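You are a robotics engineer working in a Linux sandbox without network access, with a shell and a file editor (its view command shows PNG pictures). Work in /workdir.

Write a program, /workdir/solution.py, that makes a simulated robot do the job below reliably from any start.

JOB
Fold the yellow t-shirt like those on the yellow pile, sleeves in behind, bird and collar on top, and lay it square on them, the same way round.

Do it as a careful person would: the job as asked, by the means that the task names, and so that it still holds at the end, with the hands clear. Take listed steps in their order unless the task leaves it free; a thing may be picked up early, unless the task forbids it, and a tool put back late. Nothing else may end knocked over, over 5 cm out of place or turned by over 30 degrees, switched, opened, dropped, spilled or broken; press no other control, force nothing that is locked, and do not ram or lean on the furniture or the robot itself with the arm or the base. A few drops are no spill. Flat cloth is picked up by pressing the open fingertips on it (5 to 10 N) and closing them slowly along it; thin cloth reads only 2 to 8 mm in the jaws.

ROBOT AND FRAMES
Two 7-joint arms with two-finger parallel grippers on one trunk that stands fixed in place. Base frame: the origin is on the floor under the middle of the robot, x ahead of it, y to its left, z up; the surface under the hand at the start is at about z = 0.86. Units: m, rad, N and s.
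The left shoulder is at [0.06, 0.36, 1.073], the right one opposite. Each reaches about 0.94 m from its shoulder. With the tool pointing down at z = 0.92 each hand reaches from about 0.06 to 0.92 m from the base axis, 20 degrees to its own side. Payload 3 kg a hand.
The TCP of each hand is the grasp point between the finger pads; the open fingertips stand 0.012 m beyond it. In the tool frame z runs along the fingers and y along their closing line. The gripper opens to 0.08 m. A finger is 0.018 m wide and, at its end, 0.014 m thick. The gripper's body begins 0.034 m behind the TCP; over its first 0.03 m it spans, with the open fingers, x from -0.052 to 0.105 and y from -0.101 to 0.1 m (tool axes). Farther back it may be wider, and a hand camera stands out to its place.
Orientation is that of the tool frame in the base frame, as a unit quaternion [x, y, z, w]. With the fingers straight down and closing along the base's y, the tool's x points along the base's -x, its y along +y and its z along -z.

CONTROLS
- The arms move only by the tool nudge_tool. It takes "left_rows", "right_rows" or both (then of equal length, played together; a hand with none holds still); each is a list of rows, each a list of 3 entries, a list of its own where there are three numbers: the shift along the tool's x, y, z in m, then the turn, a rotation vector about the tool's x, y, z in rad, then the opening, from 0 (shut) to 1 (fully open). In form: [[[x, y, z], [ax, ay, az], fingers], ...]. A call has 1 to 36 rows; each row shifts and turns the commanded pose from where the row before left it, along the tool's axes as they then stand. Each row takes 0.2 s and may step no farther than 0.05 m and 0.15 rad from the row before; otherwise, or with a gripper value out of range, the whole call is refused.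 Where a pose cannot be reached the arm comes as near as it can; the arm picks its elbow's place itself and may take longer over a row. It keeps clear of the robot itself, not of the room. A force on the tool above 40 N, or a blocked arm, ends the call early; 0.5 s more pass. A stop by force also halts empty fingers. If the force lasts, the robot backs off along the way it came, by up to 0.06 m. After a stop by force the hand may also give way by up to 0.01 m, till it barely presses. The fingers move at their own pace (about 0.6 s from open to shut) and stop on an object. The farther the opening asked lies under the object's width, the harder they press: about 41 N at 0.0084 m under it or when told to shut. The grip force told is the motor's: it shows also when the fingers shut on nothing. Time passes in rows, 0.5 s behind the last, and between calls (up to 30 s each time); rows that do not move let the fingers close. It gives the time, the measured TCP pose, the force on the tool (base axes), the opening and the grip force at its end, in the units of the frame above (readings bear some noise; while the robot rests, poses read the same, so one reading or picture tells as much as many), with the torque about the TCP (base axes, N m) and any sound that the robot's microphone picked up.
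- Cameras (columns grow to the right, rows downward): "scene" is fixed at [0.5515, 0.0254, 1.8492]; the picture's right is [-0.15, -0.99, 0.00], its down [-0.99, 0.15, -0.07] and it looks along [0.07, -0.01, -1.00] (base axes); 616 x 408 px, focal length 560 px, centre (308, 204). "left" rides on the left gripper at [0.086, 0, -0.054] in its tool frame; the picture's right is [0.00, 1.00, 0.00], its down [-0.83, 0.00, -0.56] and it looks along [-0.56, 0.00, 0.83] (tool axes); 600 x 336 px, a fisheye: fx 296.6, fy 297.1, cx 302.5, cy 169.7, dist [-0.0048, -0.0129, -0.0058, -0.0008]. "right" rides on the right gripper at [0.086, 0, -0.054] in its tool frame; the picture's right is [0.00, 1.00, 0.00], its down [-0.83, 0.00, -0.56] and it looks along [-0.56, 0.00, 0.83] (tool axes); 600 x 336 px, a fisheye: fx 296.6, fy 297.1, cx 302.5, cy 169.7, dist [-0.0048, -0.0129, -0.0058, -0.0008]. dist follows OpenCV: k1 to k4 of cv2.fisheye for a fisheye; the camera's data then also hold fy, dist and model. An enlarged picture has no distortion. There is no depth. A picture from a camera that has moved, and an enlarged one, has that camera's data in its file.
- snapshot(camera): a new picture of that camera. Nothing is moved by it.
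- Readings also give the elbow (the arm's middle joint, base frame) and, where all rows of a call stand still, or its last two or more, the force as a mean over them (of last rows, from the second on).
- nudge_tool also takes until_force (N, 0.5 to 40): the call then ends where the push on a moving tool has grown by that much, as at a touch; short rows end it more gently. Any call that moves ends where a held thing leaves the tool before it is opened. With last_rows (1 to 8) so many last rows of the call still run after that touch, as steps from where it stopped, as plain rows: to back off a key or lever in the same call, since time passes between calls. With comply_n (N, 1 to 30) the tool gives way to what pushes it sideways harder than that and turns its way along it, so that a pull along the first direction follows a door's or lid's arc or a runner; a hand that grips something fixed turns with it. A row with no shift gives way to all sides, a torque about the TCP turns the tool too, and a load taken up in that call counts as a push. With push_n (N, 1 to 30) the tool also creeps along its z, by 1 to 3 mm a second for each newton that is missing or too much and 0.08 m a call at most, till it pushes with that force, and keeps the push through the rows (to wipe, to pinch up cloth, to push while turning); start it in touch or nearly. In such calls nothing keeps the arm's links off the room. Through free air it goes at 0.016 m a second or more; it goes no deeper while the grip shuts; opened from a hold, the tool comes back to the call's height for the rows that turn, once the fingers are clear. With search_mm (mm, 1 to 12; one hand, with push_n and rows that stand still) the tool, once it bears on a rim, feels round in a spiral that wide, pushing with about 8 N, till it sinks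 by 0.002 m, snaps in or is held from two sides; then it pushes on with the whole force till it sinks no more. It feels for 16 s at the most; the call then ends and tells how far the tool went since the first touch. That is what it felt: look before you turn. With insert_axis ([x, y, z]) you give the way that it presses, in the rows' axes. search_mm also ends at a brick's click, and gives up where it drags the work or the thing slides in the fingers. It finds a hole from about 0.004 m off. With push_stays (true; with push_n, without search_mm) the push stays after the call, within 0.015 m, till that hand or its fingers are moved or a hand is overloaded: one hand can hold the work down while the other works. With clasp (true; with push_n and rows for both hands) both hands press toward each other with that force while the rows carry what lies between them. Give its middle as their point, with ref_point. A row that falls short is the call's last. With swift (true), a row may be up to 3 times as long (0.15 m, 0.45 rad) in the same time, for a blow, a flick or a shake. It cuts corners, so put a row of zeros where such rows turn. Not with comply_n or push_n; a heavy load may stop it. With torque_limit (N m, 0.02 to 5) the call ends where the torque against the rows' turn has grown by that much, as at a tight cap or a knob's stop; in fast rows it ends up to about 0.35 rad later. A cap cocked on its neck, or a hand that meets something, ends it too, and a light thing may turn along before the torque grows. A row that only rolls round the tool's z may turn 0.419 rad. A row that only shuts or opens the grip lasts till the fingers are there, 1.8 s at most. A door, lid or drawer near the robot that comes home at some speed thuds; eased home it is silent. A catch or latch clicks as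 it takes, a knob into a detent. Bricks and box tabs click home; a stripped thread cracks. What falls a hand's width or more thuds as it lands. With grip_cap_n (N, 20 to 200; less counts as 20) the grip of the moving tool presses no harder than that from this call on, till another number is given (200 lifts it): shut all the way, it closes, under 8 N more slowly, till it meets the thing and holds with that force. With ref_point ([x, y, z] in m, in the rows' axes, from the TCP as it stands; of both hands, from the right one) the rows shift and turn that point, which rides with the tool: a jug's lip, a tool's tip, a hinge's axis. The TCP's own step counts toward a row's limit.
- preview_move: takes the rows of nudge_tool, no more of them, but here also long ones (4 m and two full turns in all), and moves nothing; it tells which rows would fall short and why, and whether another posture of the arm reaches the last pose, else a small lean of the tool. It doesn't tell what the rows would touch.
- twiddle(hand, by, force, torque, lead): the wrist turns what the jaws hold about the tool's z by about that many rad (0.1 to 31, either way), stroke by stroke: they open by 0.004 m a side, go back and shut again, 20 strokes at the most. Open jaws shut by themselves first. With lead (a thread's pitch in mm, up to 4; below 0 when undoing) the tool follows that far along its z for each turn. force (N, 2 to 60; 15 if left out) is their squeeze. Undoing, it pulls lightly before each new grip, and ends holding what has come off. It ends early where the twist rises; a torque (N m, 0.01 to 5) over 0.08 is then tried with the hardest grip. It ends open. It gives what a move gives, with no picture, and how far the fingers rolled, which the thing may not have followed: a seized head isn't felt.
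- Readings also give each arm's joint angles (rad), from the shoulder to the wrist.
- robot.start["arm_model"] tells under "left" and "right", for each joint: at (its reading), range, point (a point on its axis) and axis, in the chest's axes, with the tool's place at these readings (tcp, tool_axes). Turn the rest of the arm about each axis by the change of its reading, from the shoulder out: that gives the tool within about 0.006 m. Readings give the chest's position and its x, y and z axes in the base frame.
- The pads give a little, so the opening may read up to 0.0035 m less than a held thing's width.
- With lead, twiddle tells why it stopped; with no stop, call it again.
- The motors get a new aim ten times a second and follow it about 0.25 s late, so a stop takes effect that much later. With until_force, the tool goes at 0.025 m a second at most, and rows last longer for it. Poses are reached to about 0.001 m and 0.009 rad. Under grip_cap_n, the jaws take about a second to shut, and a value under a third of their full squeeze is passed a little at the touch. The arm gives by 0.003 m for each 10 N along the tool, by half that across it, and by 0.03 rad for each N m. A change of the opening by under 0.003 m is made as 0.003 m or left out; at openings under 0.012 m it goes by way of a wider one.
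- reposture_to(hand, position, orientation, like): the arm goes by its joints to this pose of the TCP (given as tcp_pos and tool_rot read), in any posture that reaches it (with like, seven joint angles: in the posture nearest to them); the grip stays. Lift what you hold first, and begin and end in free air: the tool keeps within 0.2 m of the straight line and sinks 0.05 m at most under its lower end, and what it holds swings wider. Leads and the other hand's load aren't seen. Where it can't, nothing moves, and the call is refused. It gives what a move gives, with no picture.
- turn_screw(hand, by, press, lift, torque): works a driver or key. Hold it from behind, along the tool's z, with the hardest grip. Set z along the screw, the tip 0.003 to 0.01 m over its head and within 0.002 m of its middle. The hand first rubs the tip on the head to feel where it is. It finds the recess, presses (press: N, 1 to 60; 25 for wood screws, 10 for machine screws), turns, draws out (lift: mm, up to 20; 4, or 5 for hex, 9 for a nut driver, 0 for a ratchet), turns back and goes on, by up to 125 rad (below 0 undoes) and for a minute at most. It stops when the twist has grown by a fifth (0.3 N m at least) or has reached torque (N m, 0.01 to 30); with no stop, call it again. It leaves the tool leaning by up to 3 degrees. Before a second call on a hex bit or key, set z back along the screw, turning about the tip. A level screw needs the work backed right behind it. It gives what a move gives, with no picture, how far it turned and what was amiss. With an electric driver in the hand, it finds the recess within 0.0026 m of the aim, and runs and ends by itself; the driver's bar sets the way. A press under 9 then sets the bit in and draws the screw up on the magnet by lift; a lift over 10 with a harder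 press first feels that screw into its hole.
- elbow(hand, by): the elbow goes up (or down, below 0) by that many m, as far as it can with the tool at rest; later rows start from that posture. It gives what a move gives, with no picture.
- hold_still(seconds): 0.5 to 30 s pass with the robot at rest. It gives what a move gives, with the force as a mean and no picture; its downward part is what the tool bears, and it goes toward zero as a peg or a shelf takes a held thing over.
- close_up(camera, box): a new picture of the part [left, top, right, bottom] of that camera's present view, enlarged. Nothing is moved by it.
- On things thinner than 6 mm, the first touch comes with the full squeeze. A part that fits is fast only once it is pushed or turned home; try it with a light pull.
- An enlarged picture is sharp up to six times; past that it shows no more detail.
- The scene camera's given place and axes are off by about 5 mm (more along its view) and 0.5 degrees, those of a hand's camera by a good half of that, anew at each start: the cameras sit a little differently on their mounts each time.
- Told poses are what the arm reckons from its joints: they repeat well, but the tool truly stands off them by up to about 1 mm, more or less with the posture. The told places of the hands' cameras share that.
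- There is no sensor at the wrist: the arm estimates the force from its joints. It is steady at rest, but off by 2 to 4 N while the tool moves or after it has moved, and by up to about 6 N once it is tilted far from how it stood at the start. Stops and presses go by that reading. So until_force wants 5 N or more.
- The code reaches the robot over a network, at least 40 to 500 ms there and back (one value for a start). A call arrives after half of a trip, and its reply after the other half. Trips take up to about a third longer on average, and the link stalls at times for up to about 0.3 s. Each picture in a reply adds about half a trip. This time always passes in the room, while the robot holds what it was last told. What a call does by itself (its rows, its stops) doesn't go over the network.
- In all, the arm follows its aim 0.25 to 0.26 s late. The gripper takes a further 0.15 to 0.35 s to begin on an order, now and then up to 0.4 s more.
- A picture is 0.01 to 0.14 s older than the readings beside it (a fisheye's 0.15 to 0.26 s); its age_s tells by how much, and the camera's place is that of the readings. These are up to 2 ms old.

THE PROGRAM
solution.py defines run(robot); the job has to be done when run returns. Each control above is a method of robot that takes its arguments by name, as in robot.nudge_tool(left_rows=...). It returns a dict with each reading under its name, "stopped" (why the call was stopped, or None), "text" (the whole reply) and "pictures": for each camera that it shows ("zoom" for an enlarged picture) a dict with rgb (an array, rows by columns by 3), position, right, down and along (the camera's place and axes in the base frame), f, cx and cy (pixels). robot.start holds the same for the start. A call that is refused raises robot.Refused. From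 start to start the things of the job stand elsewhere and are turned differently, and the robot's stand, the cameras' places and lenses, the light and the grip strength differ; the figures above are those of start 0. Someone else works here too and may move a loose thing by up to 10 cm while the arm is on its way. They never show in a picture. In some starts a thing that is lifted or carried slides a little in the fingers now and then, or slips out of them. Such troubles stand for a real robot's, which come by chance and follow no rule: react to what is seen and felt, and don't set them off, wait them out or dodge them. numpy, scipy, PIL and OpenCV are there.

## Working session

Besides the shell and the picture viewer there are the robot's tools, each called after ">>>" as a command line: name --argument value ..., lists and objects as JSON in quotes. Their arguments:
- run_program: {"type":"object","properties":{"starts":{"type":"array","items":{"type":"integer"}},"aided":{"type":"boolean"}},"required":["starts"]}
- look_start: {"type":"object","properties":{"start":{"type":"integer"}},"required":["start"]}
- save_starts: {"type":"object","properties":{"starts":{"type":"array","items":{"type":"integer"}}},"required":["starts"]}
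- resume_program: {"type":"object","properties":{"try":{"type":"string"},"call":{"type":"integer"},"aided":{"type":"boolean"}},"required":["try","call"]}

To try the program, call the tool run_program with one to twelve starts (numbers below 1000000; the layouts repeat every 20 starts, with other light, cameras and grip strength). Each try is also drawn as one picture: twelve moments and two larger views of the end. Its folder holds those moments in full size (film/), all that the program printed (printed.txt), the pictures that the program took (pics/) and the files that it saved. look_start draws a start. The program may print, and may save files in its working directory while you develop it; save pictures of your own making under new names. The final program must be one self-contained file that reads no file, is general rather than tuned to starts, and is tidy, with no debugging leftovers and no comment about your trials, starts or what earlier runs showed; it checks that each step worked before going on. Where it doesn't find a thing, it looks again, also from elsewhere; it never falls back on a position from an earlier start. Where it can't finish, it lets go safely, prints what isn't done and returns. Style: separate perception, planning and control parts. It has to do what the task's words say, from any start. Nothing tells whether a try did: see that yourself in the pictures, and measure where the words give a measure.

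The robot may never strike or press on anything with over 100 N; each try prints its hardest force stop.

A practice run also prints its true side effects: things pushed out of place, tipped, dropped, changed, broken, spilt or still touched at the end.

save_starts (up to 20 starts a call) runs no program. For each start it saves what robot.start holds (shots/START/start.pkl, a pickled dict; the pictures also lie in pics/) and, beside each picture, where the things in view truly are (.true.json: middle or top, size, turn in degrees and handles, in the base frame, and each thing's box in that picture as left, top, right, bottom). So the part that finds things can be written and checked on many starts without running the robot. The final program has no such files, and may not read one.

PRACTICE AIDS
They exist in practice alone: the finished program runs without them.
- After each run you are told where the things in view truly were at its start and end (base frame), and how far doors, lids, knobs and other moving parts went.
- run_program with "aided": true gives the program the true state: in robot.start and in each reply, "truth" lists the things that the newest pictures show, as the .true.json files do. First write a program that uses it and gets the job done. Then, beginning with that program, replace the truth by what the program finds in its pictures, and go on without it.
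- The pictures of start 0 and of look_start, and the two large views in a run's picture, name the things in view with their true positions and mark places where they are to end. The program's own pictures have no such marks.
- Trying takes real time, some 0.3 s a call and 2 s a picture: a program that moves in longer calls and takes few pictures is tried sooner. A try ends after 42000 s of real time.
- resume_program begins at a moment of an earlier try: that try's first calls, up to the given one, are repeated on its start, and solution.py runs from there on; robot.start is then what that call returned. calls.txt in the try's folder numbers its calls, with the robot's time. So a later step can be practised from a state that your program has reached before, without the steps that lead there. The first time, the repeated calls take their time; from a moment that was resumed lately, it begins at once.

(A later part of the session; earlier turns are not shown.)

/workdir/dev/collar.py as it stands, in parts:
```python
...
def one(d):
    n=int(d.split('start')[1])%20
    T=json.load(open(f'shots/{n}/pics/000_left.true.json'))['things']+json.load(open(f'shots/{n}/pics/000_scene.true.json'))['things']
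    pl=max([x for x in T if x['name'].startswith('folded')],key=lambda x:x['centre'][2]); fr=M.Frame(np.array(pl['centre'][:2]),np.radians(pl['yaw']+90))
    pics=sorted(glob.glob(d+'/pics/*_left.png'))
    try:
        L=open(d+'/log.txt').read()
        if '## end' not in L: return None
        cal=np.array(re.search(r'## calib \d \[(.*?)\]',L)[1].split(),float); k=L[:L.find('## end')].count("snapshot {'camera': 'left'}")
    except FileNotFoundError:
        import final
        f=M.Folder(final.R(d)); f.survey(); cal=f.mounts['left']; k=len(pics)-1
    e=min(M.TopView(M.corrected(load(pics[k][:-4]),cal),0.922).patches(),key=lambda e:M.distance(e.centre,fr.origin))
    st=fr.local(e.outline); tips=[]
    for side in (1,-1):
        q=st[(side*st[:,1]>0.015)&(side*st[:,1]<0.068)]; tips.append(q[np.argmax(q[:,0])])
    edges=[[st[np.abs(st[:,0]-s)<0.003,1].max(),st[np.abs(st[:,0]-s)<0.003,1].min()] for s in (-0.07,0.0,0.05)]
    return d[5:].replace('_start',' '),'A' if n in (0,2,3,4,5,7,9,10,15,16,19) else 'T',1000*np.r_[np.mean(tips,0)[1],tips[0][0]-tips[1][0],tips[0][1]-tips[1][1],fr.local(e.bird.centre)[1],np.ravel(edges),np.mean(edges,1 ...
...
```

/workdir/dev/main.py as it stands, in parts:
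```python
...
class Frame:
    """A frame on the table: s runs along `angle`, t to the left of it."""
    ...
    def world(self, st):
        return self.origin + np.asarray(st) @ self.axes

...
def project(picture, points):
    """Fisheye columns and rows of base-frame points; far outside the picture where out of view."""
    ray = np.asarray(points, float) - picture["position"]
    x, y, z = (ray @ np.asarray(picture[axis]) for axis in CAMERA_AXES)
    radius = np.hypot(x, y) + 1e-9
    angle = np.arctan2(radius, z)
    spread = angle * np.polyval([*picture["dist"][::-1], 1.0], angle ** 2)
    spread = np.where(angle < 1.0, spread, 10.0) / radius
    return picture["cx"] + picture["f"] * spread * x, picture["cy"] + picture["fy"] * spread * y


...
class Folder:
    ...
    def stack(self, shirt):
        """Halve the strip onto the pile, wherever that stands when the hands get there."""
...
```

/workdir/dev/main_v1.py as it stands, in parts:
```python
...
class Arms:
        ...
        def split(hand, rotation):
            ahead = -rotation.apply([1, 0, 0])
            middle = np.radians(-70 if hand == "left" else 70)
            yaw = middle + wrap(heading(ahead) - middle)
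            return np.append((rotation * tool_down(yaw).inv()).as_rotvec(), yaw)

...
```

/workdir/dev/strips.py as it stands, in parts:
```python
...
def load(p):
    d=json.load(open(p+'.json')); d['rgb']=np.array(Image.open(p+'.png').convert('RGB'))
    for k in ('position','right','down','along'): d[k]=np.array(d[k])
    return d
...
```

>>> run_program --starts '[220,221,222,224,225,227,231,233,235,236,237,238]'

```text
start 220: the program ran to its end; ended at 311 s after 149 calls; force stops 0; side effects: none; picture: runs/028_start220/film.png
truly, at the start (base frame, m): yellow t-shirt middle [0.642, -0.18, 0.862], its own corners (two of the hem, then the upper outer ends) [[0.484, -0.018, 0.862], [0.441, -0.284, 0.865], [0.696, -0.401, 0.863], [0.762, 0.012, 0.863]], the middle of its top edge [0.801, -0.206, 0.862], 100% lying open; folded yellow t-shirt middle [0.587, 0.285, 0.898], turned -109.0 degrees; folded yellow t-shirt middle [0.596, 0.279, 0.878], turned -111.0 degrees; airbrush colour cup middle [0.88, 0.01, 0.876], turned 90.0 degrees; shirt pile board middle [0.599, 0.286, 0.881], turned -110.0 degrees; airbrush colour cup middle [0.88, 0.07, 0.876], turned 90.0 degrees; ultrasonic run key middle [0.971, -0.042, 0.89], slid to -0.0 (shut 0.0, open 0.004); painting bench top left drawer middle [0.777, -0.219, 0.73], slid to 0.0 (shut 0.0, open 0.601)
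truly, at the end (base frame, m): yellow t-shirt middle [0.58, 0.291, 0.922], its own corners (two of the hem, then the upper outer ends) [[0.666, 0.291, 0.92], [0.652, 0.249, 0.93], [0.619, 0.322, 0.922], [0.619, 0.257, 0.931]], the middle of its top edge [0.662, 0.254, 0.926], 27% lying open; folded yellow t-shirt middle [0.588, 0.285, 0.898], turned -109.0 degrees; folded yellow t-shirt middle [0.596, 0.279, 0.878], turned -111.0 degrees; shirt pile board middle [0.599, 0.286, 0.881], turned -110.0 degrees; separated paint bottle middle [0.88, 0.25, 0.908], turned 90.0 degrees; blunt pencil middle [0.851, 0.35, 0.864], turned -84.0 degrees; separated paint bottle middle [0.88, 0.18, 0.908], turned 90.0 degrees
truly, parts that move: ultrasonic run key slides from 0 (shut) to 4 (open) mm: -0 at the start, -0 to -0 on the way, -0 at the end; painting bench top left drawer slides from 0 (shut) to 601 (open) mm: 0 at the start, 0 to 0 on the way, 0 at the end; paint shaker switch turns from 0 (shut) to 36 (open) degrees: -0 at the start, -0 to -0 on the way, -0 at the end; paint shaker cup turns from 0 (shut) to 360 (open) degrees: -0 at the start, -0 to -0 on the way, -0 at the end; painting bench top far left drawer slides from 0 (shut) to 601 (open) mm: 0 at the start, 0 to 0 on the way, 0 at the end; shavings drawer slides from 0 (shut) to 78 (open) mm: 0 at the start, 0 to 0 on the way, 0 at the end; painting bench bottom far left drawer slides from 0 (shut) to 601 (open) mm: 0 at the start, 0 to 0 on the way, 0 at the end
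Done: the shirt lies folded on the pile.

start 221: the program ran to its end; ended at 235 s after 147 calls; force stops 0; side effects: none; picture: runs/028_start221/film.png
truly, at the start (base frame, m): yellow t-shirt middle [0.635, -0.18, 0.862], its own corners (two of the hem, then the upper outer ends) [[0.819, -0.313, 0.862], [0.816, -0.043, 0.865], [0.545, 0.028, 0.863], [0.55, -0.39, 0.863]], the middle of its top edge [0.474, -0.182, 0.862], 100% lying open; folded yellow t-shirt middle [0.591, 0.331, 0.898], turned -85.0 degrees; folded yellow t-shirt middle [0.6, 0.338, 0.878], turned -88.0 degrees; shirt pile board middle [0.6, 0.337, 0.881], turned -86.0 degrees; separated paint bottle middle [0.88, 0.25, 0.908], turned 90.0 degrees; blunt pencil middle [0.851, 0.35, 0.864], turned -84.0 degrees; blunt pencil middle [0.851, 0.39, 0.864], turned -87.0 degrees; separated paint bottle middle [0.88, 0.18, 0.908], turned 90.0 degrees; blunt pencil middle [0.851, 0.43, 0.864], turned -90.0 degrees
truly, at the end (base frame, m): yellow t-shirt middle [0.582, 0.337, 0.921], its own corners (two of the hem, then the upper outer ends) [[0.652, 0.374, 0.921], [0.666, 0.3, 0.917], [0.622, 0.334, 0.913], [0.629, 0.326, 0.913]], the middle of its top edge [0.669, 0.339, 0.91], 28% lying open; folded yellow t-shirt middle [0.591, 0.332, 0.898], turned -85.0 degrees; folded yellow t-shirt middle [0.6, 0.338, 0.878], turned -88.0 degrees; shirt pile board middle [0.6, 0.337, 0.881], turned -86.0 degrees; blunt pencil middle [0.851, 0.35, 0.864], turned -84.0 degrees; separated paint bottle middle [0.88, 0.25, 0.908], turned 90.0 degrees; blunt pencil middle [0.851, 0.39, 0.864], turned -87.0 degrees; blunt pencil middle [0.851, 0.43, 0.864], turned -90.0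 degrees
truly, parts that move: ultrasonic run key slides from 0 (shut) to 4 (open) mm: -0 at the start, -0 to -0 on the way, -0 at the end; paint shaker switch turns from 0 (shut) to 36 (open) degrees: -0 at the start, -0 to -0 on the way, -0 at the end; paint shaker cup turns from 0 (shut) to 360 (open) degrees: -0 at the start, -0 to -0 on the way, -0 at the end; shavings drawer slides from 0 (shut) to 78 (open) mm: 0 at the start, 0 to 0 on the way, 0 at the end
Done: the shirt lies folded on the pile.

start 222: the program ran to its end; ended at 239 s after 146 calls; force stops 0; side effects: none; picture: runs/028_start222/film.png
truly, at the start (base frame, m): yellow t-shirt middle [0.642, -0.18, 0.862], its own corners (two of the hem, then the upper outer ends) [[0.462, -0.042, 0.862], [0.458, -0.311, 0.865], [0.727, -0.39, 0.863], [0.733, 0.028, 0.863]], the middle of its top edge [0.803, -0.182, 0.862], 100% lying open; folded yellow t-shirt middle [0.587, 0.3, 0.898], turned -66.0 degrees; folded yellow t-shirt middle [0.593, 0.312, 0.878], turned -69.0 degrees; shirt pile board middle [0.595, 0.309, 0.881], turned -67.0 degrees; separated paint bottle middle [0.88, 0.25, 0.908], turned 90.0 degrees; separated paint bottle middle [0.88, 0.18, 0.908], turned 90.0 degrees; blunt pencil middle [0.851, 0.35, 0.864], turned -84.0 degrees; blunt pencil middle [0.851, 0.39, 0.864], turned -87.0 degrees; blunt pencil middle [0.851, 0.43, 0.864], turned -90.0 degrees; airbrush colour cup middle [0.88, 0.07, 0.876], turned 90.0 degrees; airbrush colour cup middle [0.88, 0.01, 0.876], turned 90.0 degrees; paint shaker switch middle [0.988, 0.174, 0.886], turned to -0.0 degrees (shut 0.0, open 36.0)
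truly, at the end (base frame, m): yellow t-shirt middle [0.577, 0.299, 0.919], its own corners (two of the hem, then the upper outer ends) [[0.622, 0.4, 0.916], [0.674, 0.289, 0.919], [0.6, 0.326, 0.917], [0.624, 0.323, 0.913]], the middle of its top edge [0.655, 0.336, 0.916], 30% lying open; folded yellow t-shirt middle [0.588, 0.3, 0.898], turned -66.0 degrees; folded yellow t-shirt middle [0.593, 0.312, 0.878], turned -69.0 degrees; shirt pile board middle [0.595, 0.309, 0.881], turned -67.0 degrees; separated paint bottle middle [0.88, 0.25, 0.908], turned 90.0 degrees; blunt pencil middle [0.851, 0.35, 0.864], turned -84.0 degrees; blunt pencil middle [0.851, 0.39, 0.864], turned -87.0 degrees
truly, parts that move: paint shaker switch turns from 0 (shut) to 36 (open) degrees: -0 at the start, -0 to -0 on the way, -0 at the end; ultrasonic run key slides from 0 (shut) to 4 (open) mm: -0 at the start, -0 to -0 on the way, -0 at the end; paint shaker cup turns from 0 (shut) to 360 (open) degrees: -0 at the start, -0 to -0 on the way, -0 at the end; painting bench top left drawer slides from 0 (shut) to 601 (open) mm: 0 at the start, 0 to 0 on the way, 0 at the end; painting bench bottom left drawer slides from 0 (shut) to 601 (open) mm: 0 at the start, 0 to 0 on the way, 0 at the end; painting bench top far left drawer slides from 0 (shut) to 601 (open) mm: 0 at the start, 0 to 0 on the way, 0 at the end; painting bench bottom far left drawer slides from 0 (shut) to 601 (open) mm: 0 at the start, 0 to 0 on the way, 0 at the end; shavings drawer slides from 0 (shut) to 78 (open) mm: 0 at the start, 0 to 0 on the way, 0 at the end
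Done: the shirt lies folded on the pile.

start 224: the program ran to its end; ended at 281 s after 146 calls; force stops 0; side effects: none; picture: runs/028_start224/film.png
truly, at the start (base frame, m): yellow t-shirt middle [0.642, -0.18, 0.862], its own corners (two of the hem, then the upper outer ends) [[0.469, -0.035, 0.862], [0.452, -0.303, 0.865], [0.717, -0.394, 0.863], [0.743, 0.024, 0.863]], the middle of its top edge [0.803, -0.19, 0.862], 100% lying open; folded yellow t-shirt middle [0.602, 0.254, 0.898], turned -99.0 degrees; folded yellow t-shirt middle [0.61, 0.249, 0.878], turned -101.0 degrees; shirt pile board middle [0.613, 0.257, 0.881], turned -100.0 degrees; blunt pencil middle [0.851, 0.39, 0.864], turned -87.0 degrees; blunt pencil middle [0.851, 0.35, 0.864], turned -84.0 degrees; blunt pencil middle [0.851, 0.43, 0.864], turned -90.0 degrees; separated paint bottle middle [0.88, 0.25, 0.908], turned 90.0 degrees; separated paint bottle middle [0.88, 0.18, 0.908], turned 90.0 degrees; airbrush colour cup middle [0.88, 0.01, 0.876], turned 90.0 degrees
truly, at the end (base frame, m): yellow t-shirt middle [0.596, 0.26, 0.921], its own corners (two of the hem, then the upper outer ends) [[0.687, 0.312, 0.916], [0.671, 0.223, 0.924], [0.631, 0.276, 0.923], [0.653, 0.246, 0.914]], the middle of its top edge [0.681, 0.236, 0.922], 28% lying open; folded yellow t-shirt middle [0.602, 0.254, 0.898], turned -99.0 degrees; folded yellow t-shirt middle [0.61, 0.249, 0.878], turned -101.0 degrees; shirt pile board middle [0.613, 0.257, 0.881], turned -100.0 degrees; separated paint bottle middle [0.88, 0.25, 0.908], turned 90.0 degrees; separated paint bottle middle [0.88, 0.18, 0.908], turned 90.0 degrees; blunt pencil middle [0.851,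 0.35, 0.864], turned -84.0 degrees
truly, parts that move: paint shaker switch turns from 0 (shut) to 36 (open) degrees: -0 at the start, -0 to -0 on the way, -0 at the end; ultrasonic run key slides from 0 (shut) to 4 (open) mm: -0 at the start, -0 to -0 on the way, -0 at the end; painting bench top left drawer slides from 0 (shut) to 601 (open) mm: 0 at the start, 0 to 0 on the way, 0 at the end; painting bench bottom left drawer slides from 0 (shut) to 601 (open) mm: 0 at the start, 0 to 0 on the way, 0 at the end; painting bench top far left drawer slides from 0 (shut) to 601 (open) mm: 0 at the start, 0 to 0 on the way, 0 at the end; painting bench bottom far left drawer slides from 0 (shut) to 601 (open) mm: 0 at the start, 0 to 0 on the way, 0 at the end; paint shaker cup turns from 0 (shut) to 360 (open) degrees: -0 at the start, -0 to -0 on the way, -0 at the end; shavings drawer slides from 0 (shut) to 78 (open) mm: 0 at the start, 0 to 0 on the way, 0 at the end
Done: the shirt lies folded on the pile.

start 225: the program ran to its end; ended at 275 s after 151 calls; force stops 0; side effects: none; picture: runs/028_start225/film.png
truly, at the start (base frame, m): yellow t-shirt middle [0.642, -0.18, 0.862], its own corners (two of the hem, then the upper outer ends) [[0.456, -0.051, 0.862], [0.465, -0.32, 0.865], [0.737, -0.386, 0.863], [0.723, 0.032, 0.863]], the middle of its top edge [0.803, -0.174, 0.862], 100% lying open; folded yellow t-shirt middle [0.582, 0.248, 0.898], turned -69.0 degrees; folded yellow t-shirt middle [0.589, 0.26, 0.878], turned -72.0 degrees; shirt pile board middle [0.59, 0.256, 0.881], turned -71.0 degrees
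truly, at the end (base frame, m): yellow t-shirt middle [0.569, 0.247, 0.921], its own corners (two of the hem, then the upper outer ends) [[0.637, 0.303, 0.914], [0.665, 0.229, 0.918], [0.587, 0.277, 0.92], [0.618, 0.23, 0.917]], the middle of its top edge [0.655, 0.278, 0.923], 27% lying open; folded yellow t-shirt middle [0.583, 0.247, 0.898], turned -69.0 degrees; folded yellow t-shirt middle [0.589, 0.259, 0.878], turned -72.0 degrees; shirt pile board middle [0.59, 0.256, 0.881], turned -71.0 degrees; separated paint bottle middle [0.88, 0.25, 0.908], turned 90.0 degrees; separated paint bottle middle [0.88, 0.18, 0.908], turned 90.0 degrees
truly, parts that move: paint shaker switch turns from 0 (shut) to 36 (open) degrees: -0 at the start, -0 to -0 on the way, -0 at the end; ultrasonic run key slides from 0 (shut) to 4 (open) mm: -0 at the start, -0 to -0 on the way, -0 at the end; painting bench top left drawer slides from 0 (shut) to 601 (open) mm: 0 at the start, 0 to 0 on the way, 0 at the end; painting bench bottom left drawer slides from 0 (shut) to 601 (open) mm: 0 at the start, 0 to 0 on the way, 0 at the end; painting bench top far left drawer slides from 0 (shut) to 601 (open) mm: 0 at the start, 0 to 0 on the way, 0 at the end; painting bench bottom far left drawer slides from 0 (shut) to 601 (open) mm: 0 at the start, 0 to 0 on the way, 0 at the end; paint shaker cup turns from 0 (shut) to 360 (open) degrees: -0 at the start, -0 to -0 on the way, -0 at the end
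Done: the shirt lies folded on the pile.

start 227: the program ran to its end; ended at 290 s after 159 calls; force stops 0; side effects: none; picture: runs/028_start227/film.png
truly, at the start (base frame, m): yellow t-shirt middle [0.642, -0.18, 0.862], its own corners (two of the hem, then the upper outer ends) [[0.482, -0.02, 0.862], [0.442, -0.286, 0.865], [0.698, -0.4, 0.863], [0.76, 0.014, 0.863]], the middle of its top edge [0.801, -0.204, 0.862], 100% lying open; folded yellow t-shirt middle [0.583, 0.246, 0.898], turned -73.0 degrees; folded yellow t-shirt middle [0.591, 0.258, 0.878], turned -76.0 degrees; shirt pile board middle [0.592, 0.254, 0.881], turned -75.0 degrees
truly, at the end (base frame, m): yellow t-shirt middle [0.574, 0.251, 0.922], its own corners (two of the hem, then the upper outer ends) [[0.636, 0.339, 0.919], [0.644, 0.23, 0.914], [0.627, 0.261, 0.921], [0.627, 0.227, 0.915]], the middle of its top edge [0.658, 0.283, 0.91], 29% lying open; folded yellow t-shirt middle [0.584, 0.246, 0.898], turned -73.0 degrees; folded yellow t-shirt middle [0.591, 0.258, 0.878], turned -76.0 degrees; shirt pile board middle [0.592, 0.254, 0.881], turned -75.0 degrees; separated paint bottle middle [0.88, 0.25, 0.908], turned 90.0 degrees; separated paint bottle middle [0.88, 0.18, 0.908], turned 90.0 degrees
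truly, parts that move: paint shaker switch turns from 0 (shut) to 36 (open) degrees: -0 at the start, -0 to -0 on the way, -0 at the end; ultrasonic run key slides from 0 (shut) to 4 (open) mm: -0 at the start, -0 to -0 on the way, -0 at the end; paint shaker cup turns from 0 (shut) to 360 (open) degrees: -0 at the start, -0 to -0 on the way, -0 at the end; painting bench top far left drawer slides from 0 (shut) to 601 (open) mm: 0 at the start, 0 to 0 on the way, 0 at the end; painting bench bottom far left drawer slides from 0 (shut) to 601 (open) mm: 0 at the start, 0 to 0 on the way, 0 at the end
Done: the shirt lies folded on the pile.

start 231: the program ran to its end; ended at 238 s after 145 calls; force stops 0; side effects: none; picture: runs/028_start231/film.png
truly, at the start (base frame, m): yellow t-shirt middle [0.635, -0.18, 0.862], its own corners (two of the hem, then the upper outer ends) [[0.815, -0.318, 0.862], [0.819, -0.048, 0.865], [0.551, 0.031, 0.863], [0.544, -0.388, 0.863]], the middle of its top edge [0.474, -0.177, 0.862], 100% lying open; folded yellow t-shirt middle [0.546, 0.288, 0.898], turned -80.0 degrees; folded yellow t-shirt middle [0.555, 0.298, 0.878], turned -83.0 degrees; shirt pile board middle [0.556, 0.294, 0.881], turned -81.0 degrees
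truly, at the end (base frame, m): yellow t-shirt middle [0.541, 0.286, 0.919], its own corners (two of the hem, then the upper outer ends) [[0.605, 0.344, 0.918], [0.618, 0.246, 0.915], [0.584, 0.309, 0.914], [0.596, 0.28, 0.914]], the middle of its top edge [0.631, 0.298, 0.91], 30% lying open; folded yellow t-shirt middle [0.547, 0.287, 0.898], turned -80.0 degrees; folded yellow t-shirt middle [0.555, 0.298, 0.878], turned -83.0 degrees; shirt pile board middle [0.556, 0.294, 0.881], turned -81.0 degrees
truly, parts that move: ultrasonic run key slides from 0 (shut) to 4 (open) mm: -0 at the start, -0 to -0 on the way, -0 at the end; paint shaker switch turns from 0 (shut) to 36 (open) degrees: -0 at the start, -0 to -0 on the way, -0 at the end; paint shaker cup turns from 0 (shut) to 360 (open) degrees: -0 at the start, -0 to -0 on the way, -0 at the end; painting bench top far left drawer slides from 0 (shut) to 601 (open) mm: 0 at the start, 0 to 0 on the way, 0 at the end; painting bench bottom far left drawer slides from 0 (shut) to 601 (open) mm: 0 at the start, 0 to 0 on the way, 0 at the end
Done: the shirt lies folded on the pile.

start 233: the program ran to its end; ended at 236 s after 146 calls; force stops 0; side effects: none; picture: runs/028_start233/film.png
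truly, at the start (base frame, m): yellow t-shirt middle [0.635, -0.18, 0.862], its own corners (two of the hem, then the upper outer ends) [[0.824, -0.305, 0.862], [0.81, -0.037, 0.865], [0.537, 0.025, 0.863], [0.558, -0.393, 0.863]], the middle of its top edge [0.474, -0.188, 0.862], 100% lying open; folded yellow t-shirt middle [0.607, 0.281, 0.898], turned -86.0 degrees; folded yellow t-shirt middle [0.617, 0.286, 0.878], turned -89.0 degrees; shirt pile board middle [0.617, 0.286, 0.881], turned -87.0 degrees; airbrush colour cup middle [0.88, 0.01, 0.876], turned 90.0 degrees; airbrush colour cup middle [0.88, 0.07, 0.876], turned 90.0 degrees
truly, at the end (base frame, m): yellow t-shirt middle [0.601, 0.284, 0.921], its own corners (two of the hem, then the upper outer ends) [[0.669, 0.332, 0.916], [0.675, 0.262, 0.917], [0.65, 0.315, 0.921], [0.657, 0.27, 0.923]], the middle of its top edge [0.689, 0.293, 0.91], 28% lying open; folded yellow t-shirt middle [0.607, 0.281, 0.898], turned -86.0 degrees; folded yellow t-shirt middle [0.617, 0.286, 0.878], turned -89.0 degrees; shirt pile board middle [0.617, 0.286, 0.881], turned -87.0 degrees; separated paint bottle middle [0.88, 0.25, 0.908], turned 90.0 degrees; separated paint bottle middle [0.88, 0.18, 0.908], turned 90.0 degrees; blunt pencil middle [0.851, 0.35, 0.864], turned -84.0 degrees; blunt pencil middle [0.851, 0.39, 0.864], turned -87.0 degrees
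truly, parts that move: paint shaker switch turns from 0 (shut) to 36 (open) degrees: -0 at the start, -0 to -0 on the way, -0 at the end; painting bench top left drawer slides from 0 (shut) to 601 (open) mm: 0 at the start, 0 to 0 on the way, 0 at the end; ultrasonic run key slides from 0 (shut) to 4 (open) mm: -0 at the start, -0 to -0 on the way, -0 at the end; painting bench bottom left drawer slides from 0 (shut) to 601 (open) mm: 0 at the start, 0 to 0 on the way, 0 at the end; paint shaker cup turns from 0 (shut) to 360 (open) degrees: -0 at the start, -0 to -0 on the way, -0 at the end; shavings drawer slides from 0 (shut) to 78 (open) mm: 0 at the start, 0 to 0 on the way, 0 at the end
Done: the shirt lies folded on the pile.

start 235: the program ran to its end; ended at 287 s after 145 calls; force stops 0; side effects: none; picture: runs/028_start235/film.png
truly, at the start (base frame, m): yellow t-shirt middle [0.642, -0.18, 0.862], its own corners (two of the hem, then the upper outer ends) [[0.451, -0.058, 0.862], [0.47, -0.326, 0.865], [0.744, -0.382, 0.863], [0.715, 0.035, 0.863]], the middle of its top edge [0.803, -0.168, 0.862], 100% lying open; folded yellow t-shirt middle [0.59, 0.274, 0.898], turned -77.0 degrees; folded yellow t-shirt middle [0.598, 0.285, 0.878], turned -79.0 degrees; shirt pile board middle [0.599, 0.281, 0.881], turned -78.0 degrees
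truly, at the end (base frame, m): yellow t-shirt middle [0.579, 0.275, 0.921], its own corners (two of the hem, then the upper outer ends) [[0.652, 0.326, 0.915], [0.668, 0.265, 0.931], [0.618, 0.297, 0.93], [0.62, 0.285, 0.917]], the middle of its top edge [0.662, 0.289, 0.921], 28% lying open; folded yellow t-shirt middle [0.59, 0.274, 0.898], turned -77.0 degrees; folded yellow t-shirt middle [0.598, 0.285, 0.878], turned -79.0 degrees; shirt pile board middle [0.599, 0.281, 0.881], turned -78.0 degrees; separated paint bottle middle [0.88, 0.25, 0.908], turned 90.0 degrees; separated paint bottle middle [0.88, 0.18, 0.908], turned 90.0 degrees; blunt pencil middle [0.851, 0.35, 0.864], turned -84.0 degrees
truly, parts that move: paint shaker switch turns from 0 (shut) to 36 (open) degrees: -0 at the start, -0 to -0 on the way, -0 at the end; ultrasonic run key slides from 0 (shut) to 4 (open) mm: -0 at the start, -0 to -0 on the way, -0 at the end; painting bench top left drawer slides from 0 (shut) to 601 (open) mm: 0 at the start, 0 to 0 on the way, 0 at the end; painting bench bottom left drawer slides from 0 (shut) to 601 (open) mm: 0 at the start, 0 to 0 on the way, 0 at the end; painting bench top far left drawer slides from 0 (shut) to 601 (open) mm: 0 at the start, 0 to 0 on the way, 0 at the end; painting bench bottom far left drawer slides from 0 (shut) to 601 (open) mm: 0 at the start, 0 to 0 on the way, 0 at the end; paint shaker cup turns from 0 (shut) to 360 (open) degrees: -0 at the start, -0 to -0 on the way, -0 at the end; shavings drawer slides from 0 (shut) to 78 (open) mm: 0 at the start, 0 to 0 on the way, 0 at the end
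Done: the shirt lies folded on the pile.

start 236: the program ran to its end; ended at 251 s after 146 calls; force stops 0; side effects: none; picture: runs/028_start236/film.png
truly, at the start (base frame, m): yellow t-shirt middle [0.642, -0.181, 0.862], its own corners (two of the hem, then the upper outer ends) [[0.491, -0.012, 0.862], [0.436, -0.275, 0.865], [0.685, -0.403, 0.863], [0.771, 0.006, 0.863]], the middle of its top edge [0.8, -0.214, 0.862], 100% lying open; folded yellow t-shirt middle [0.592, 0.249, 0.898], turned -73.0 degrees; folded yellow t-shirt middle [0.6, 0.261, 0.878], turned -76.0 degrees; shirt pile board middle [0.601, 0.257, 0.881], turned -75.0 degrees
truly, at the end (base frame, m): yellow t-shirt middle [0.585, 0.248, 0.92], its own corners (two of the hem, then the upper outer ends) [[0.644, 0.306, 0.923], [0.674, 0.236, 0.916], [0.617, 0.276, 0.932], [0.639, 0.258, 0.915]], the middle of its top edge [0.67, 0.263, 0.911], 30% lying open; folded yellow t-shirt middle [0.593, 0.249, 0.898], turned -74.0 degrees; folded yellow t-shirt middle [0.6, 0.261, 0.878], turned -76.0 degrees; shirt pile board middle [0.601, 0.257, 0.881], turned -75.0 degrees; separated paint bottle middle [0.88, 0.25, 0.908], turned 90.0 degrees; separated paint bottle middle [0.88, 0.18, 0.908], turned 90.0 degrees; blunt pencil middle [0.851, 0.35, 0.864], turned -84.0 degrees
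truly, parts that move: paint shaker switch turns from 0 (shut) to 36 (open) degrees: -0 at the start, -0 to -0 on the way, -0 at the end; ultrasonic run key slides from 0 (shut) to 4 (open) mm: -0 at the start, -0 to -0 on the way, -0 at the end; paint shaker cup turns from 0 (shut) to 360 (open) degrees: -0 at the start, -0 to -0 on the way, -0 at the end; painting bench top far left drawer slides from 0 (shut) to 601 (open) mm: 0 at the start, 0 to 0 on the way, 0 at the end; painting bench bottom far left drawer slides from 0 (shut) to 601 (open) mm: 0 at the start, 0 to 0 on the way, 0 at the end
Done: the shirt lies folded on the pile.

start 237: the program ran to its end; ended at 243 s after 146 calls; force stops 0; side effects: none; picture: runs/028_start237/film.png
truly, at the start (base frame, m): yellow t-shirt middle [0.635, -0.18, 0.862], its own corners (two of the hem, then the upper outer ends) [[0.839, -0.279, 0.862], [0.789, -0.015, 0.865], [0.51, 0.009, 0.863], [0.587, -0.402, 0.863]], the middle of its top edge [0.477, -0.21, 0.862], 100% lying open; folded yellow t-shirt middle [0.596, 0.294, 0.898], turned -82.0 degrees; folded yellow t-shirt middle [0.606, 0.303, 0.878], turned -84.0 degrees; shirt pile board middle [0.606, 0.3, 0.881], turned -83.0 degrees
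truly, at the end (base frame, m): yellow t-shirt middle [0.587, 0.291, 0.92], its own corners (two of the hem, then the upper outer ends) [[0.661, 0.338, 0.916], [0.672, 0.261, 0.914], [0.624, 0.298, 0.914], [0.614, 0.262, 0.921]], the middle of its top edge [0.675, 0.305, 0.91], 28% lying open; folded yellow t-shirt middle [0.597, 0.294, 0.898], turned -82.0 degrees; folded yellow t-shirt middle [0.606, 0.303, 0.878], turned -84.0 degrees; shirt pile board middle [0.606, 0.3, 0.881], turned -83.0 degrees; separated paint bottle middle [0.88, 0.25, 0.908], turned 90.0 degrees; blunt pencil middle [0.851, 0.35, 0.864], turned -84.0 degrees; separated paint bottle middle [0.88, 0.18, 0.908], turned 90.0 degrees; blunt pencil middle [0.851, 0.39, 0.864], turned -87.0 degrees
truly, parts that move: paint shaker switch turns from 0 (shut) to 36 (open) degrees: -0 at the start, -0 to -0 on the way, -0 at the end; ultrasonic run key slides from 0 (shut) to 4 (open) mm: -0 at the start, -0 to -0 on the way, -0 at the end; paint shaker cup turns from 0 (shut) to 360 (open) degrees: -0 at the start, -0 to -0 on the way, -0 at the end; painting bench top far left drawer slides from 0 (shut) to 601 (open) mm: 0 at the start, 0 to 0 on the way, 0 at the end; shavings drawer slides from 0 (shut) to 78 (open) mm: 0 at the start, 0 to 0 on the way, 0 at the end
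Done: the shirt lies folded on the pile.

start 238: the program ran to its end; ended at 259 s after 146 calls; force stops 0; side effects: none; picture: runs/028_start238/film.png
truly, at the start (base frame, m): yellow t-shirt middle [0.635, -0.18, 0.862], its own corners (two of the hem, then the upper outer ends) [[0.804, -0.331, 0.862], [0.829, -0.063, 0.865], [0.567, 0.037, 0.863], [0.528, -0.38, 0.863]], the middle of its top edge [0.475, -0.165, 0.862], 100% lying open; folded yellow t-shirt middle [0.577, 0.3, 0.898], turned -76.0 degrees; folded yellow t-shirt middle [0.585, 0.312, 0.878], turned -78.0 degrees; shirt pile board middle [0.586, 0.307, 0.881], turned -77.0 degrees; blunt pencil middle [0.851, 0.39, 0.864], turned -87.0 degrees; blunt pencil middle [0.851, 0.35, 0.864], turned -84.0 degrees; blunt pencil middle [0.851, 0.43, 0.864], turned -90.0 degrees; separated paint bottle middle [0.88, 0.25, 0.908], turned 90.0 degrees
truly, at the end (base frame, m): yellow t-shirt middle [0.565, 0.301, 0.92], its own corners (two of the hem, then the upper outer ends) [[0.624, 0.379, 0.916], [0.653, 0.274, 0.916], [0.6, 0.331, 0.913], [0.607, 0.277, 0.922]], the middle of its top edge [0.655, 0.315, 0.91], 28% lying open; folded yellow t-shirt middle [0.577, 0.301, 0.898], turned -76.0 degrees; folded yellow t-shirt middle [0.585, 0.312, 0.878], turned -78.0 degrees; shirt pile board middle [0.586, 0.307, 0.881], turned -77.0 degrees; separated paint bottle middle [0.88, 0.25, 0.908], turned 90.0 degrees
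truly, parts that move: ultrasonic run key slides from 0 (shut) to 4 (open) mm: -0 at the start, -0 to -0 on the way, -0 at the end; paint shaker switch turns from 0 (shut) to 36 (open) degrees: -0 at the start, -0 to -0 on the way, -0 at the end; paint shaker cup turns from 0 (shut) to 360 (open) degrees: -0 at the start, -0 to -0 on the way, -0 at the end; painting bench top far left drawer slides from 0 (shut) to 601 (open) mm: 0 at the start, 0 to 0 on the way, 0 at the end; shavings drawer slides from 0 (shut) to 78 (open) mm: 0 at the start, 0 to 0 on the way, 0 at the end; painting bench bottom far left drawer slides from 0 (shut) to 601 (open) mm: 0 at the start, 0 to 0 on the way, 0 at the end
Done: the shirt lies folded on the pile.
```

```bash
cd /workdir; python dev/square.py 028; python dev/collar.py 028; python dev/summ.py 028 | grep -E "^start| end |strip"; python dev/ends.py 028
```

```text
            len  wid fill side 2-98  widths fold..collar turn | strip hem..shoulder
028 220  A  185  158   86    6   12  144  142  151  157    3 |  150  147  145  142  141
028 221  T  184  158   89    4   12  150  150  154  155    0 |  162  158  151  146  143
028 222  A  179  182   83    9   12  151  157  168  181    5 |  158  157  154  149  142
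028 224  A  185  167   84    7   12  138  144  155  163    6 |  153  149  144  137  130
028 225  A  179  155   88    5   11  141  145  150  153   -2 |  153  148  144  142  140
028 227  A  181  163   86    5   12  149  148  154  162    6 |  151  147  141  136  129
028 231  T  186  168   86    6   11  146  150  161  166   -1 |  157  151  146  138  138
028 233  T  184  169   83    9   13  142  144  152  166    4 |  150  147  144  137  136
028 235  A  181  158   87    4   13  144  147  153  158    1 |  156  152  146  142  141
028 236  A  183  170   84    8   13  149  153  160  168    0 |  159  151  147  143  139
028 237  T  185  150   89    4   13  143  144  148  147    0 |  162  148  144  136  133
028 238  T  184  160   86    7   14  144  149  152  159    0 |  146  146  144  138  136
mean     A  182  165   85    6   12  145  148  156  163    3 |  154  150  146  142  137
mean     T  185  161   87    6   13  145  147  153  159    0 |  155  150  146  139  137
pile        174  162   89    2   10  145  156  161  161    0
           neck  ds  gap bird | fold l r  mid l r  top l r | centres
028 220  A   -1    0   83   -4   74  -71   77  -72   85  -71    2    2    7
028 221  T    9    0   71    5   84  -67   82  -72   84  -71    8    5    7
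028 222  A    5   -9   88    1   76  -77   90  -78   97  -81    0    6    8
028 224  A   -5   -2   83   -6   72  -70   84  -71   96  -69    1    7   13
028 225  A    1    2   81    3   77  -65   76  -73   78  -75    6    2    1
028 227  A   14   -7   84    5   73  -73   81  -71   91  -72    0    5    9
028 231  T   -3    2   91   -3   76  -70   82  -79   85  -83    3    1    1
028 233  T    4   -1   85   -2   71  -70   78  -73   90  -77    0    2    7
028 235  A    0   -6   85    4   77  -67   82  -71   85  -72    5    5    7
028 236  A  -13    3   87   -4   72  -75   76  -81   84  -85   -2   -3   -1
028 237  T   -2    5   85   -2   75  -68   74  -71   74  -71    3    2    1
028 238  T   -5    6   85   -1   78  -66   80  -72   86  -73    6    4    6
mean     A    0   -3   84    0   75  -71   81  -74   88  -75    2    3    6  sd neck 7.9
mean     T    1    2   84    0   77  -68   79  -73   84  -75    4    3    4  sd neck 5.0
start220 top 0.9060 0 None  pb0.0013 
   [[74 73 72 72 73] [76 74 73 70 68]] strip 0.3452 0.1438 z0.000 m0.00 m0.00 P6.4/7.2 pb0.0018 pb0.0041 
   end [] 0.1750, width=0.1458) [-0.0907 -0.0722] [0.0893 0.0832] [-0.031  -0.0042] rims [-0.0794  0.0873] sides [0. 0. 0. 0.] top0.000
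start221 top 0.9050 1 None  pb0.0011 
   [[82 80 77 75 76] [80 78 74 71 67]] strip 0.3438 0.1516 z0.000 m0.00 m0.00 SLIP P6.7/6.7 pb0.0020 pb0.0076 
   end [] 0.1757, width=0.1501) [-0.0917 -0.0736] [0.09   0.0821] [-0.0261  0.003 ] rims [-0.0792  0.0849] sides [0. 0. 0. 0.] top0.000
start222 top 0.9042 2 None  pb0.0011 
   [[75 75 74 72 71] [83 82 80 77 71]] strip 0.3444 0.1526 z0.000 m0.00 m0.00 P5.9/7.0 pb0.0028 pb0.0075 
   end [] 0.1738, width=0.1638) [-0.0921 -0.0811] [0.0891 0.0992] [-0.0342 -0.0003] rims [-0.0811  0.0999] sides [0. 0. 0. 0.] top0.000
start224 top 0.9053 4 None  pb0.0014 
   [[78 77 74 71 70] [75 72 70 66 60]] strip 0.3426 0.1424 z0.000 m0.00 m0.00 P6.5/7.0 pb0.0026 pb0.0034 
   end [] 0.1730, width=0.1504) [-0.0932 -0.0716] [0.0871 0.0933] [-0.0286 -0.0068] rims [-0.0797  0.0946] sides [0. 0. 0. 0.] top0.000
start225 top 0.9037 5 None  pb0.0019 
   [[74 70 69 67 66] [79 78 75 75 74]] strip 0.3454 0.1449 z0.000 m0.00 m0.00 SLIP P6.6/6.3 pb0.0027 pb0.0036 
   end [] 0.1744, width=0.1459) [-0.0935 -0.0756] [0.0852 0.0776] [-0.033   0.0021] rims [-0.08    0.0846] sides [0. 0. 0. 0.] top0.000
start227 top 0.9049 7 None  pb0.0006 
   [[81 76 70 66 64] [70 71 71 70 65]] strip 0.3366 0.1408 z0.000 m0.00 m0.00 P7.3/4.9 pb0.0028 pb0.0044 
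   end [] 0.1752, width=0.1508) [-0.0898 -0.074 ] [0.0919 0.0914] [-0.0246  0.0047] rims [-0.0792  0.0919] sides [0. 0. 0. 0.] top0.000
start231 top 0.9059 11 None  pb0.0012 
   [[83 81 76 72 74] [74 70 70 66 64]] strip 0.3423 0.1451 z0.000 m0.00 m0.00 P4.9/5.2 pb0.0035 pb0.0064 
   end [] 0.1789, width=0.1545) [-0.0928 -0.0824] [0.0917 0.0836] [-0.0222 -0.0035] rims [-0.0842  0.0867] sides [0. 0. 0. 0.] top0.000
start233 top 0.9054 13 None  pb0.0009 
   [[79 78 75 72 72] [71 69 69 65 64]] strip 0.3426 0.1420 z0.000 m0.00 m0.00 SLIP P5.1/5.4 pb0.0018 pb0.0054 
   end [] 0.1747, width=0.1496) [-0.0917 -0.0759] [0.0877 0.0897] [-0.0217 -0.0012] rims [-0.0791  0.0944] sides [0. 0. 0. 0.] top0.000
start235 top 0.9041 15 None  pb0.0012 
   [[75 73 70 68 69] [81 79 76 74 72]] strip 0.3453 0.1460 z0.000 m0.00 m0.00 P6.7/6.1 pb0.0019 pb0.0052 
   end [] 0.1743, width=0.1492) [-0.0923 -0.0742] [0.0881 0.0825] [-0.036  0.002] rims [-0.0794  0.0854] sides [0. 0. 0. 0.] top0.000
start236 top 0.9042 16 None  pb0.0013 
   [[80 75 73 71 69] [79 76 74 72 70]] strip 0.3414 0.1465 z0.000 m0.00 m0.00 P5.4/6.9 pb0.0027 pb0.0026 
   end [] 0.1753, width=0.1560) [-0.0929 -0.0836] [0.0885 0.0851] [-0.029  -0.0038] rims [-0.0851  0.0875] sides [0. 0. 0. 0.] top0.000
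start237 top 0.9042 17 None  pb0.0011 
   [[86 79 75 72 71] [76 69 69 64 62]] strip 0.3436 0.1431 z0.000 m0.00 m0.01 P5.2/7.0 pb0.0028 pb0.0020 
   end [] 0.1784, width=0.1431) [-0.0933 -0.0769] [0.0914 0.0732] [-0.026  -0.0039] rims [-0.0805  0.0844] sides [0. 0. 0. 0.] top0.000
start238 top 0.9040 18 None  pb0.0017 
   [[72 75 73 71 72] [74 71 71 67 64]] strip 0.3452 0.1416 z0.000 m0.02 m0.00 P6.6/7.2 pb0.0030 pb0.0031 
   end [] 0.1760, width=0.1489) [-0.0929 -0.0734] [0.09   0.0855] [-0.0259 -0.0009] rims [-0.0792  0.0888] sides [0. 0. 0. 0.] top0.000
```

View /tmp/m.png

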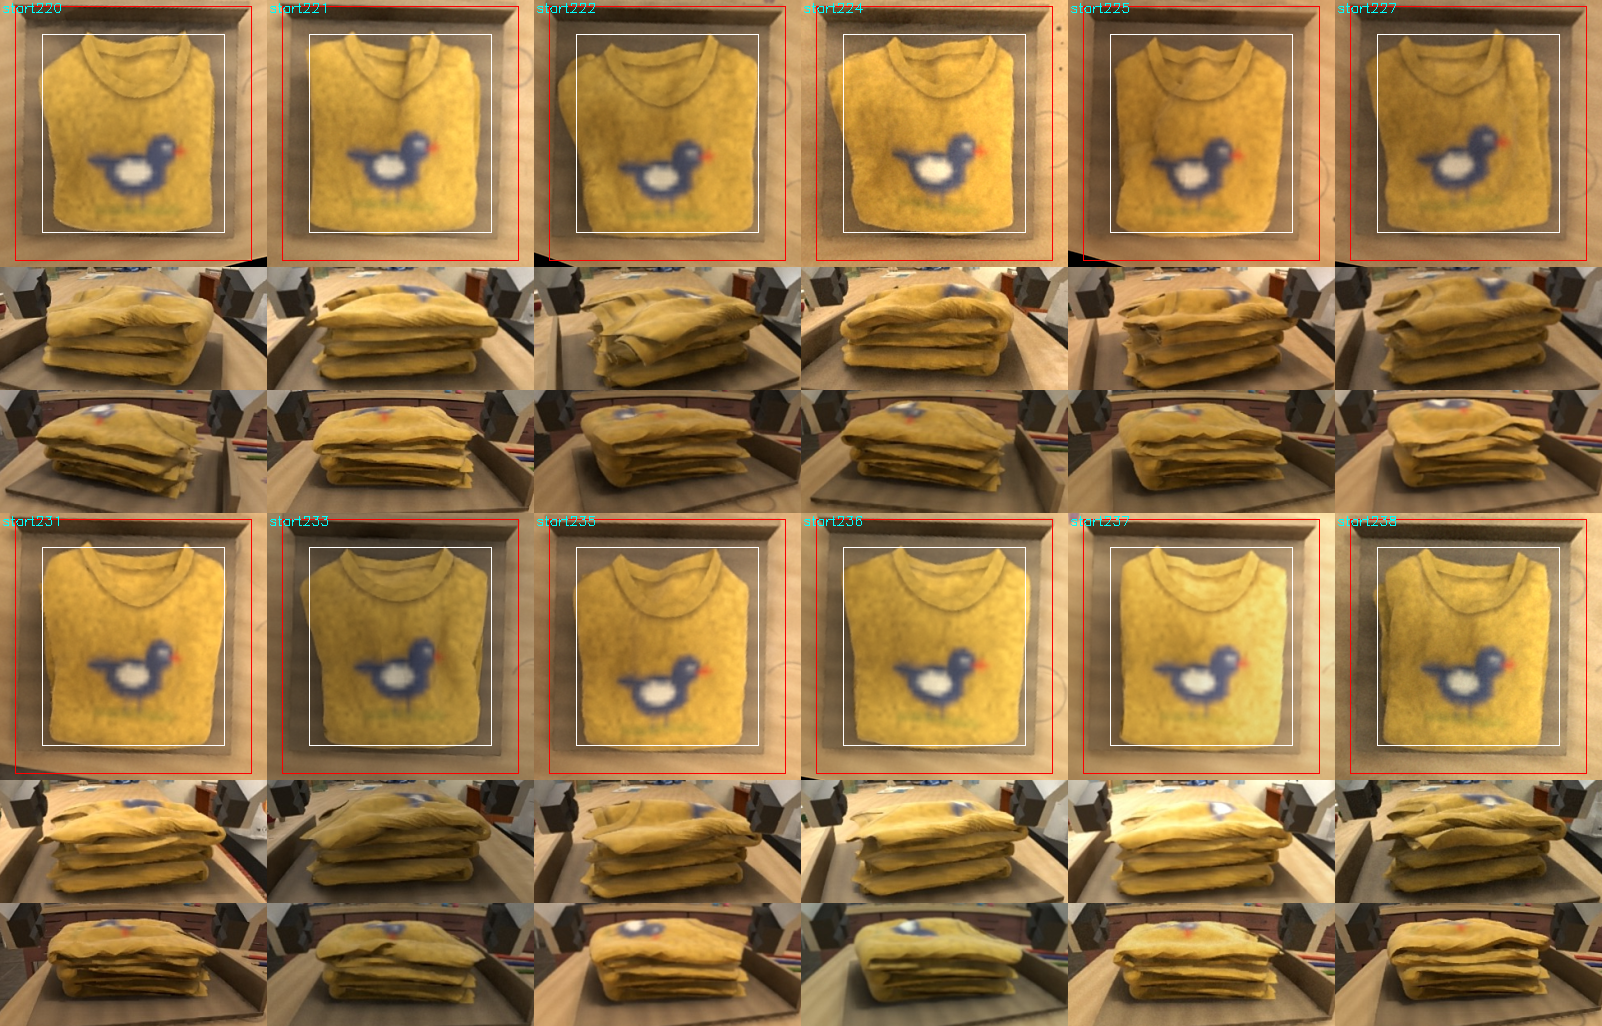

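```bash
cd /workdir && for d in runs/025_start*; do grep -h "## trace" $d/log.txt | grep -E "free|patted" | tail -2 | cut -c10-; done; ls runs/025_start161 | tr '\n' ' '; python - <<'E'
import sys,glob,json; sys.path.insert(0,'dev')
import numpy as np, cv2, main as M
from PIL import Image
cols=[]
for d in sorted(glob.glob('runs/025_start*')):
    n=int(d.split('start')[1])%20
    T=json.load(open(f'shots/{n}/pics/000_scene.true.json'))['things']+json.load(open(f'shots/{n}/pics/000_left.true.json'))['things']
    pl=max([x for x in T if x['name'].startswith('folded')],key=lambda x:x['centre'][2]); fr=M.Frame(np.array(pl['centre'][:2]),np.radians(pl['yaw']+90))
    col=[]
    for name in ('p*_free.jpg','p*_patted.jpg'):
        f=sorted(glob.glob(d+'/'+name))[-1]; p=json.load(open(f[:-4]+'.json')); im=cv2.imread(f)
        s,t=np.meshgrid(np.arange(.11,-.11,-.00085),np.arange(.11,-.11,-.00085),indexing='ij')
        ray=np.dstack([fr.world(np.stack([s,t],-1)),np.full(s.shape,.925)])-p['position']
        x,y,z=(ray@np.array(p[a]) for a in M.CAMERA_AXES)
        o=cv2.remap(im,(p['cx']+p['f']*x/z).astype('f'),(p['cy']+p['f']*y/z).astype('f'),cv2.INTER_CUBIC); cv2.putText(o,d[-3:]+name[2:-4],(2,12),0,0.45,(255,255,0),1); col.append(o)
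    cols.append(np.vstack(col))
cv2.imwrite('/tmp/m.png',np.vstack([np.hstack(cols[:6]),np.hstack(cols[6:])]))
E
```

```text
free     neck   85   -1 front   70  -75 back   65  -66 hem t   40  -43 s   75   69 top_z   43
patted   neck   85   -1 front   72  -75 back   66  -65 hem t   43  -43 s   75   70 top_z   35
free     neck   71   13 front   78  -89 back   72  -63 hem t   47  -61 s   71   74 top_z   43
patted   neck   71   14 front   79  -86 back   73  -68 hem t   47  -58 s   71   76 top_z   35
free     neck   79    3 front   85  -85 back   64  -68 hem t   28  -67 s   79   71 top_z   40
patted   neck   77    2 front   86  -85 back   61  -67 hem t   25  -68 s   78   69 top_z   38
free     neck   84   11 front   85  -80 back   72  -64 hem t   38  -55 s   73   67 top_z   45
patted   neck   85   10 front   84  -81 back   73  -63 hem t   37  -56 s   73   67 top_z   41
free     neck   87    6 front   95  -69 back   79  -64 hem t   29  -53 s   70   68 top_z   39
patted   neck   87    5 front   96  -70 back   73  -67 hem t   29  -54 s   70   67 top_z   36
free     neck   82    2 front   86  -83 back   72  -68 hem t   43  -46 s   67   63 top_z   42
patted   neck   80    1 front   86  -84 back   72  -67 hem t   42  -46 s   67   64 top_z   33
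free     neck   76    6 front   83  -75 back   75  -73 hem t   39  -63 s   74   73 top_z   36
patted   neck   75    4 front   86  -77 back   74  -73 hem t   37  -63 s   74   71 top_z   36
free     neck   79    5 front   73  -88 back   73  -63 hem t   18  -37 s   66   64 top_z   35
patted   neck   77    6 front   82  -87 back   76  -66 hem t   19  -34 s   66   64 top_z   29
free     neck   79    5 front   87  -83 back   72  -66 hem t   20  -64 s   80   81 top_z   43
patted   neck   79    6 front   88  -82 back   69  -67 hem t   21  -63 s   80   80 top_z   37
free     neck   79    2 front   82  -82 back   67  -65 hem t   32  -34 s   83   74 top_z   41
patted   neck   77    3 front   85  -81 back   68  -63 hem t   29  -32 s   83   73 top_z   35
free     neck   84    1 front   86  -73 back   74  -73 hem t   23  -44 s   68   62 top_z   38
patted   neck   82    3 front   88  -69 back   74  -69 hem t   22  -45 s   62   56 top_z   35
free     neck   73    2 front   87  -77 back   75  -71 hem t   45  -40 s   69   69 top_z   39
patted   neck   74   -2 front   83  -75 back   75  -69 hem t   42  -34 s   69   68 top_z   38
calls.txt film film.png log.txt p1_bare.jpg p1_bare.json p1_free.jpg p1_free.json p1_free_left.jpg p1_free_left.json p1_laid.jpg p1_laid.json p1_laid_left.jpg p1_laid_left.json p1_laid_right.jpg p1_laid_right.json p1_lookout_left.jpg p1_lookout_left.json p1_over_left.jpg p1_over_left.json p1_patted.jpg p1_patted.json p1_patted_left.jpg p1_patted_left.json p1_side_left.jpg p1_side_right.jpg p2_laid.jpg p2_laid.json p2_laid_left.jpg p2_laid_left.json p2_laid_right.jpg p2_laid_right.json p2_over_left.jpg p2_over_left.json pics printed.txt solution.py Traceback (most recent call last):
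  File "<stdin>", line 11, in <module>
IndexError: list index out of range
```

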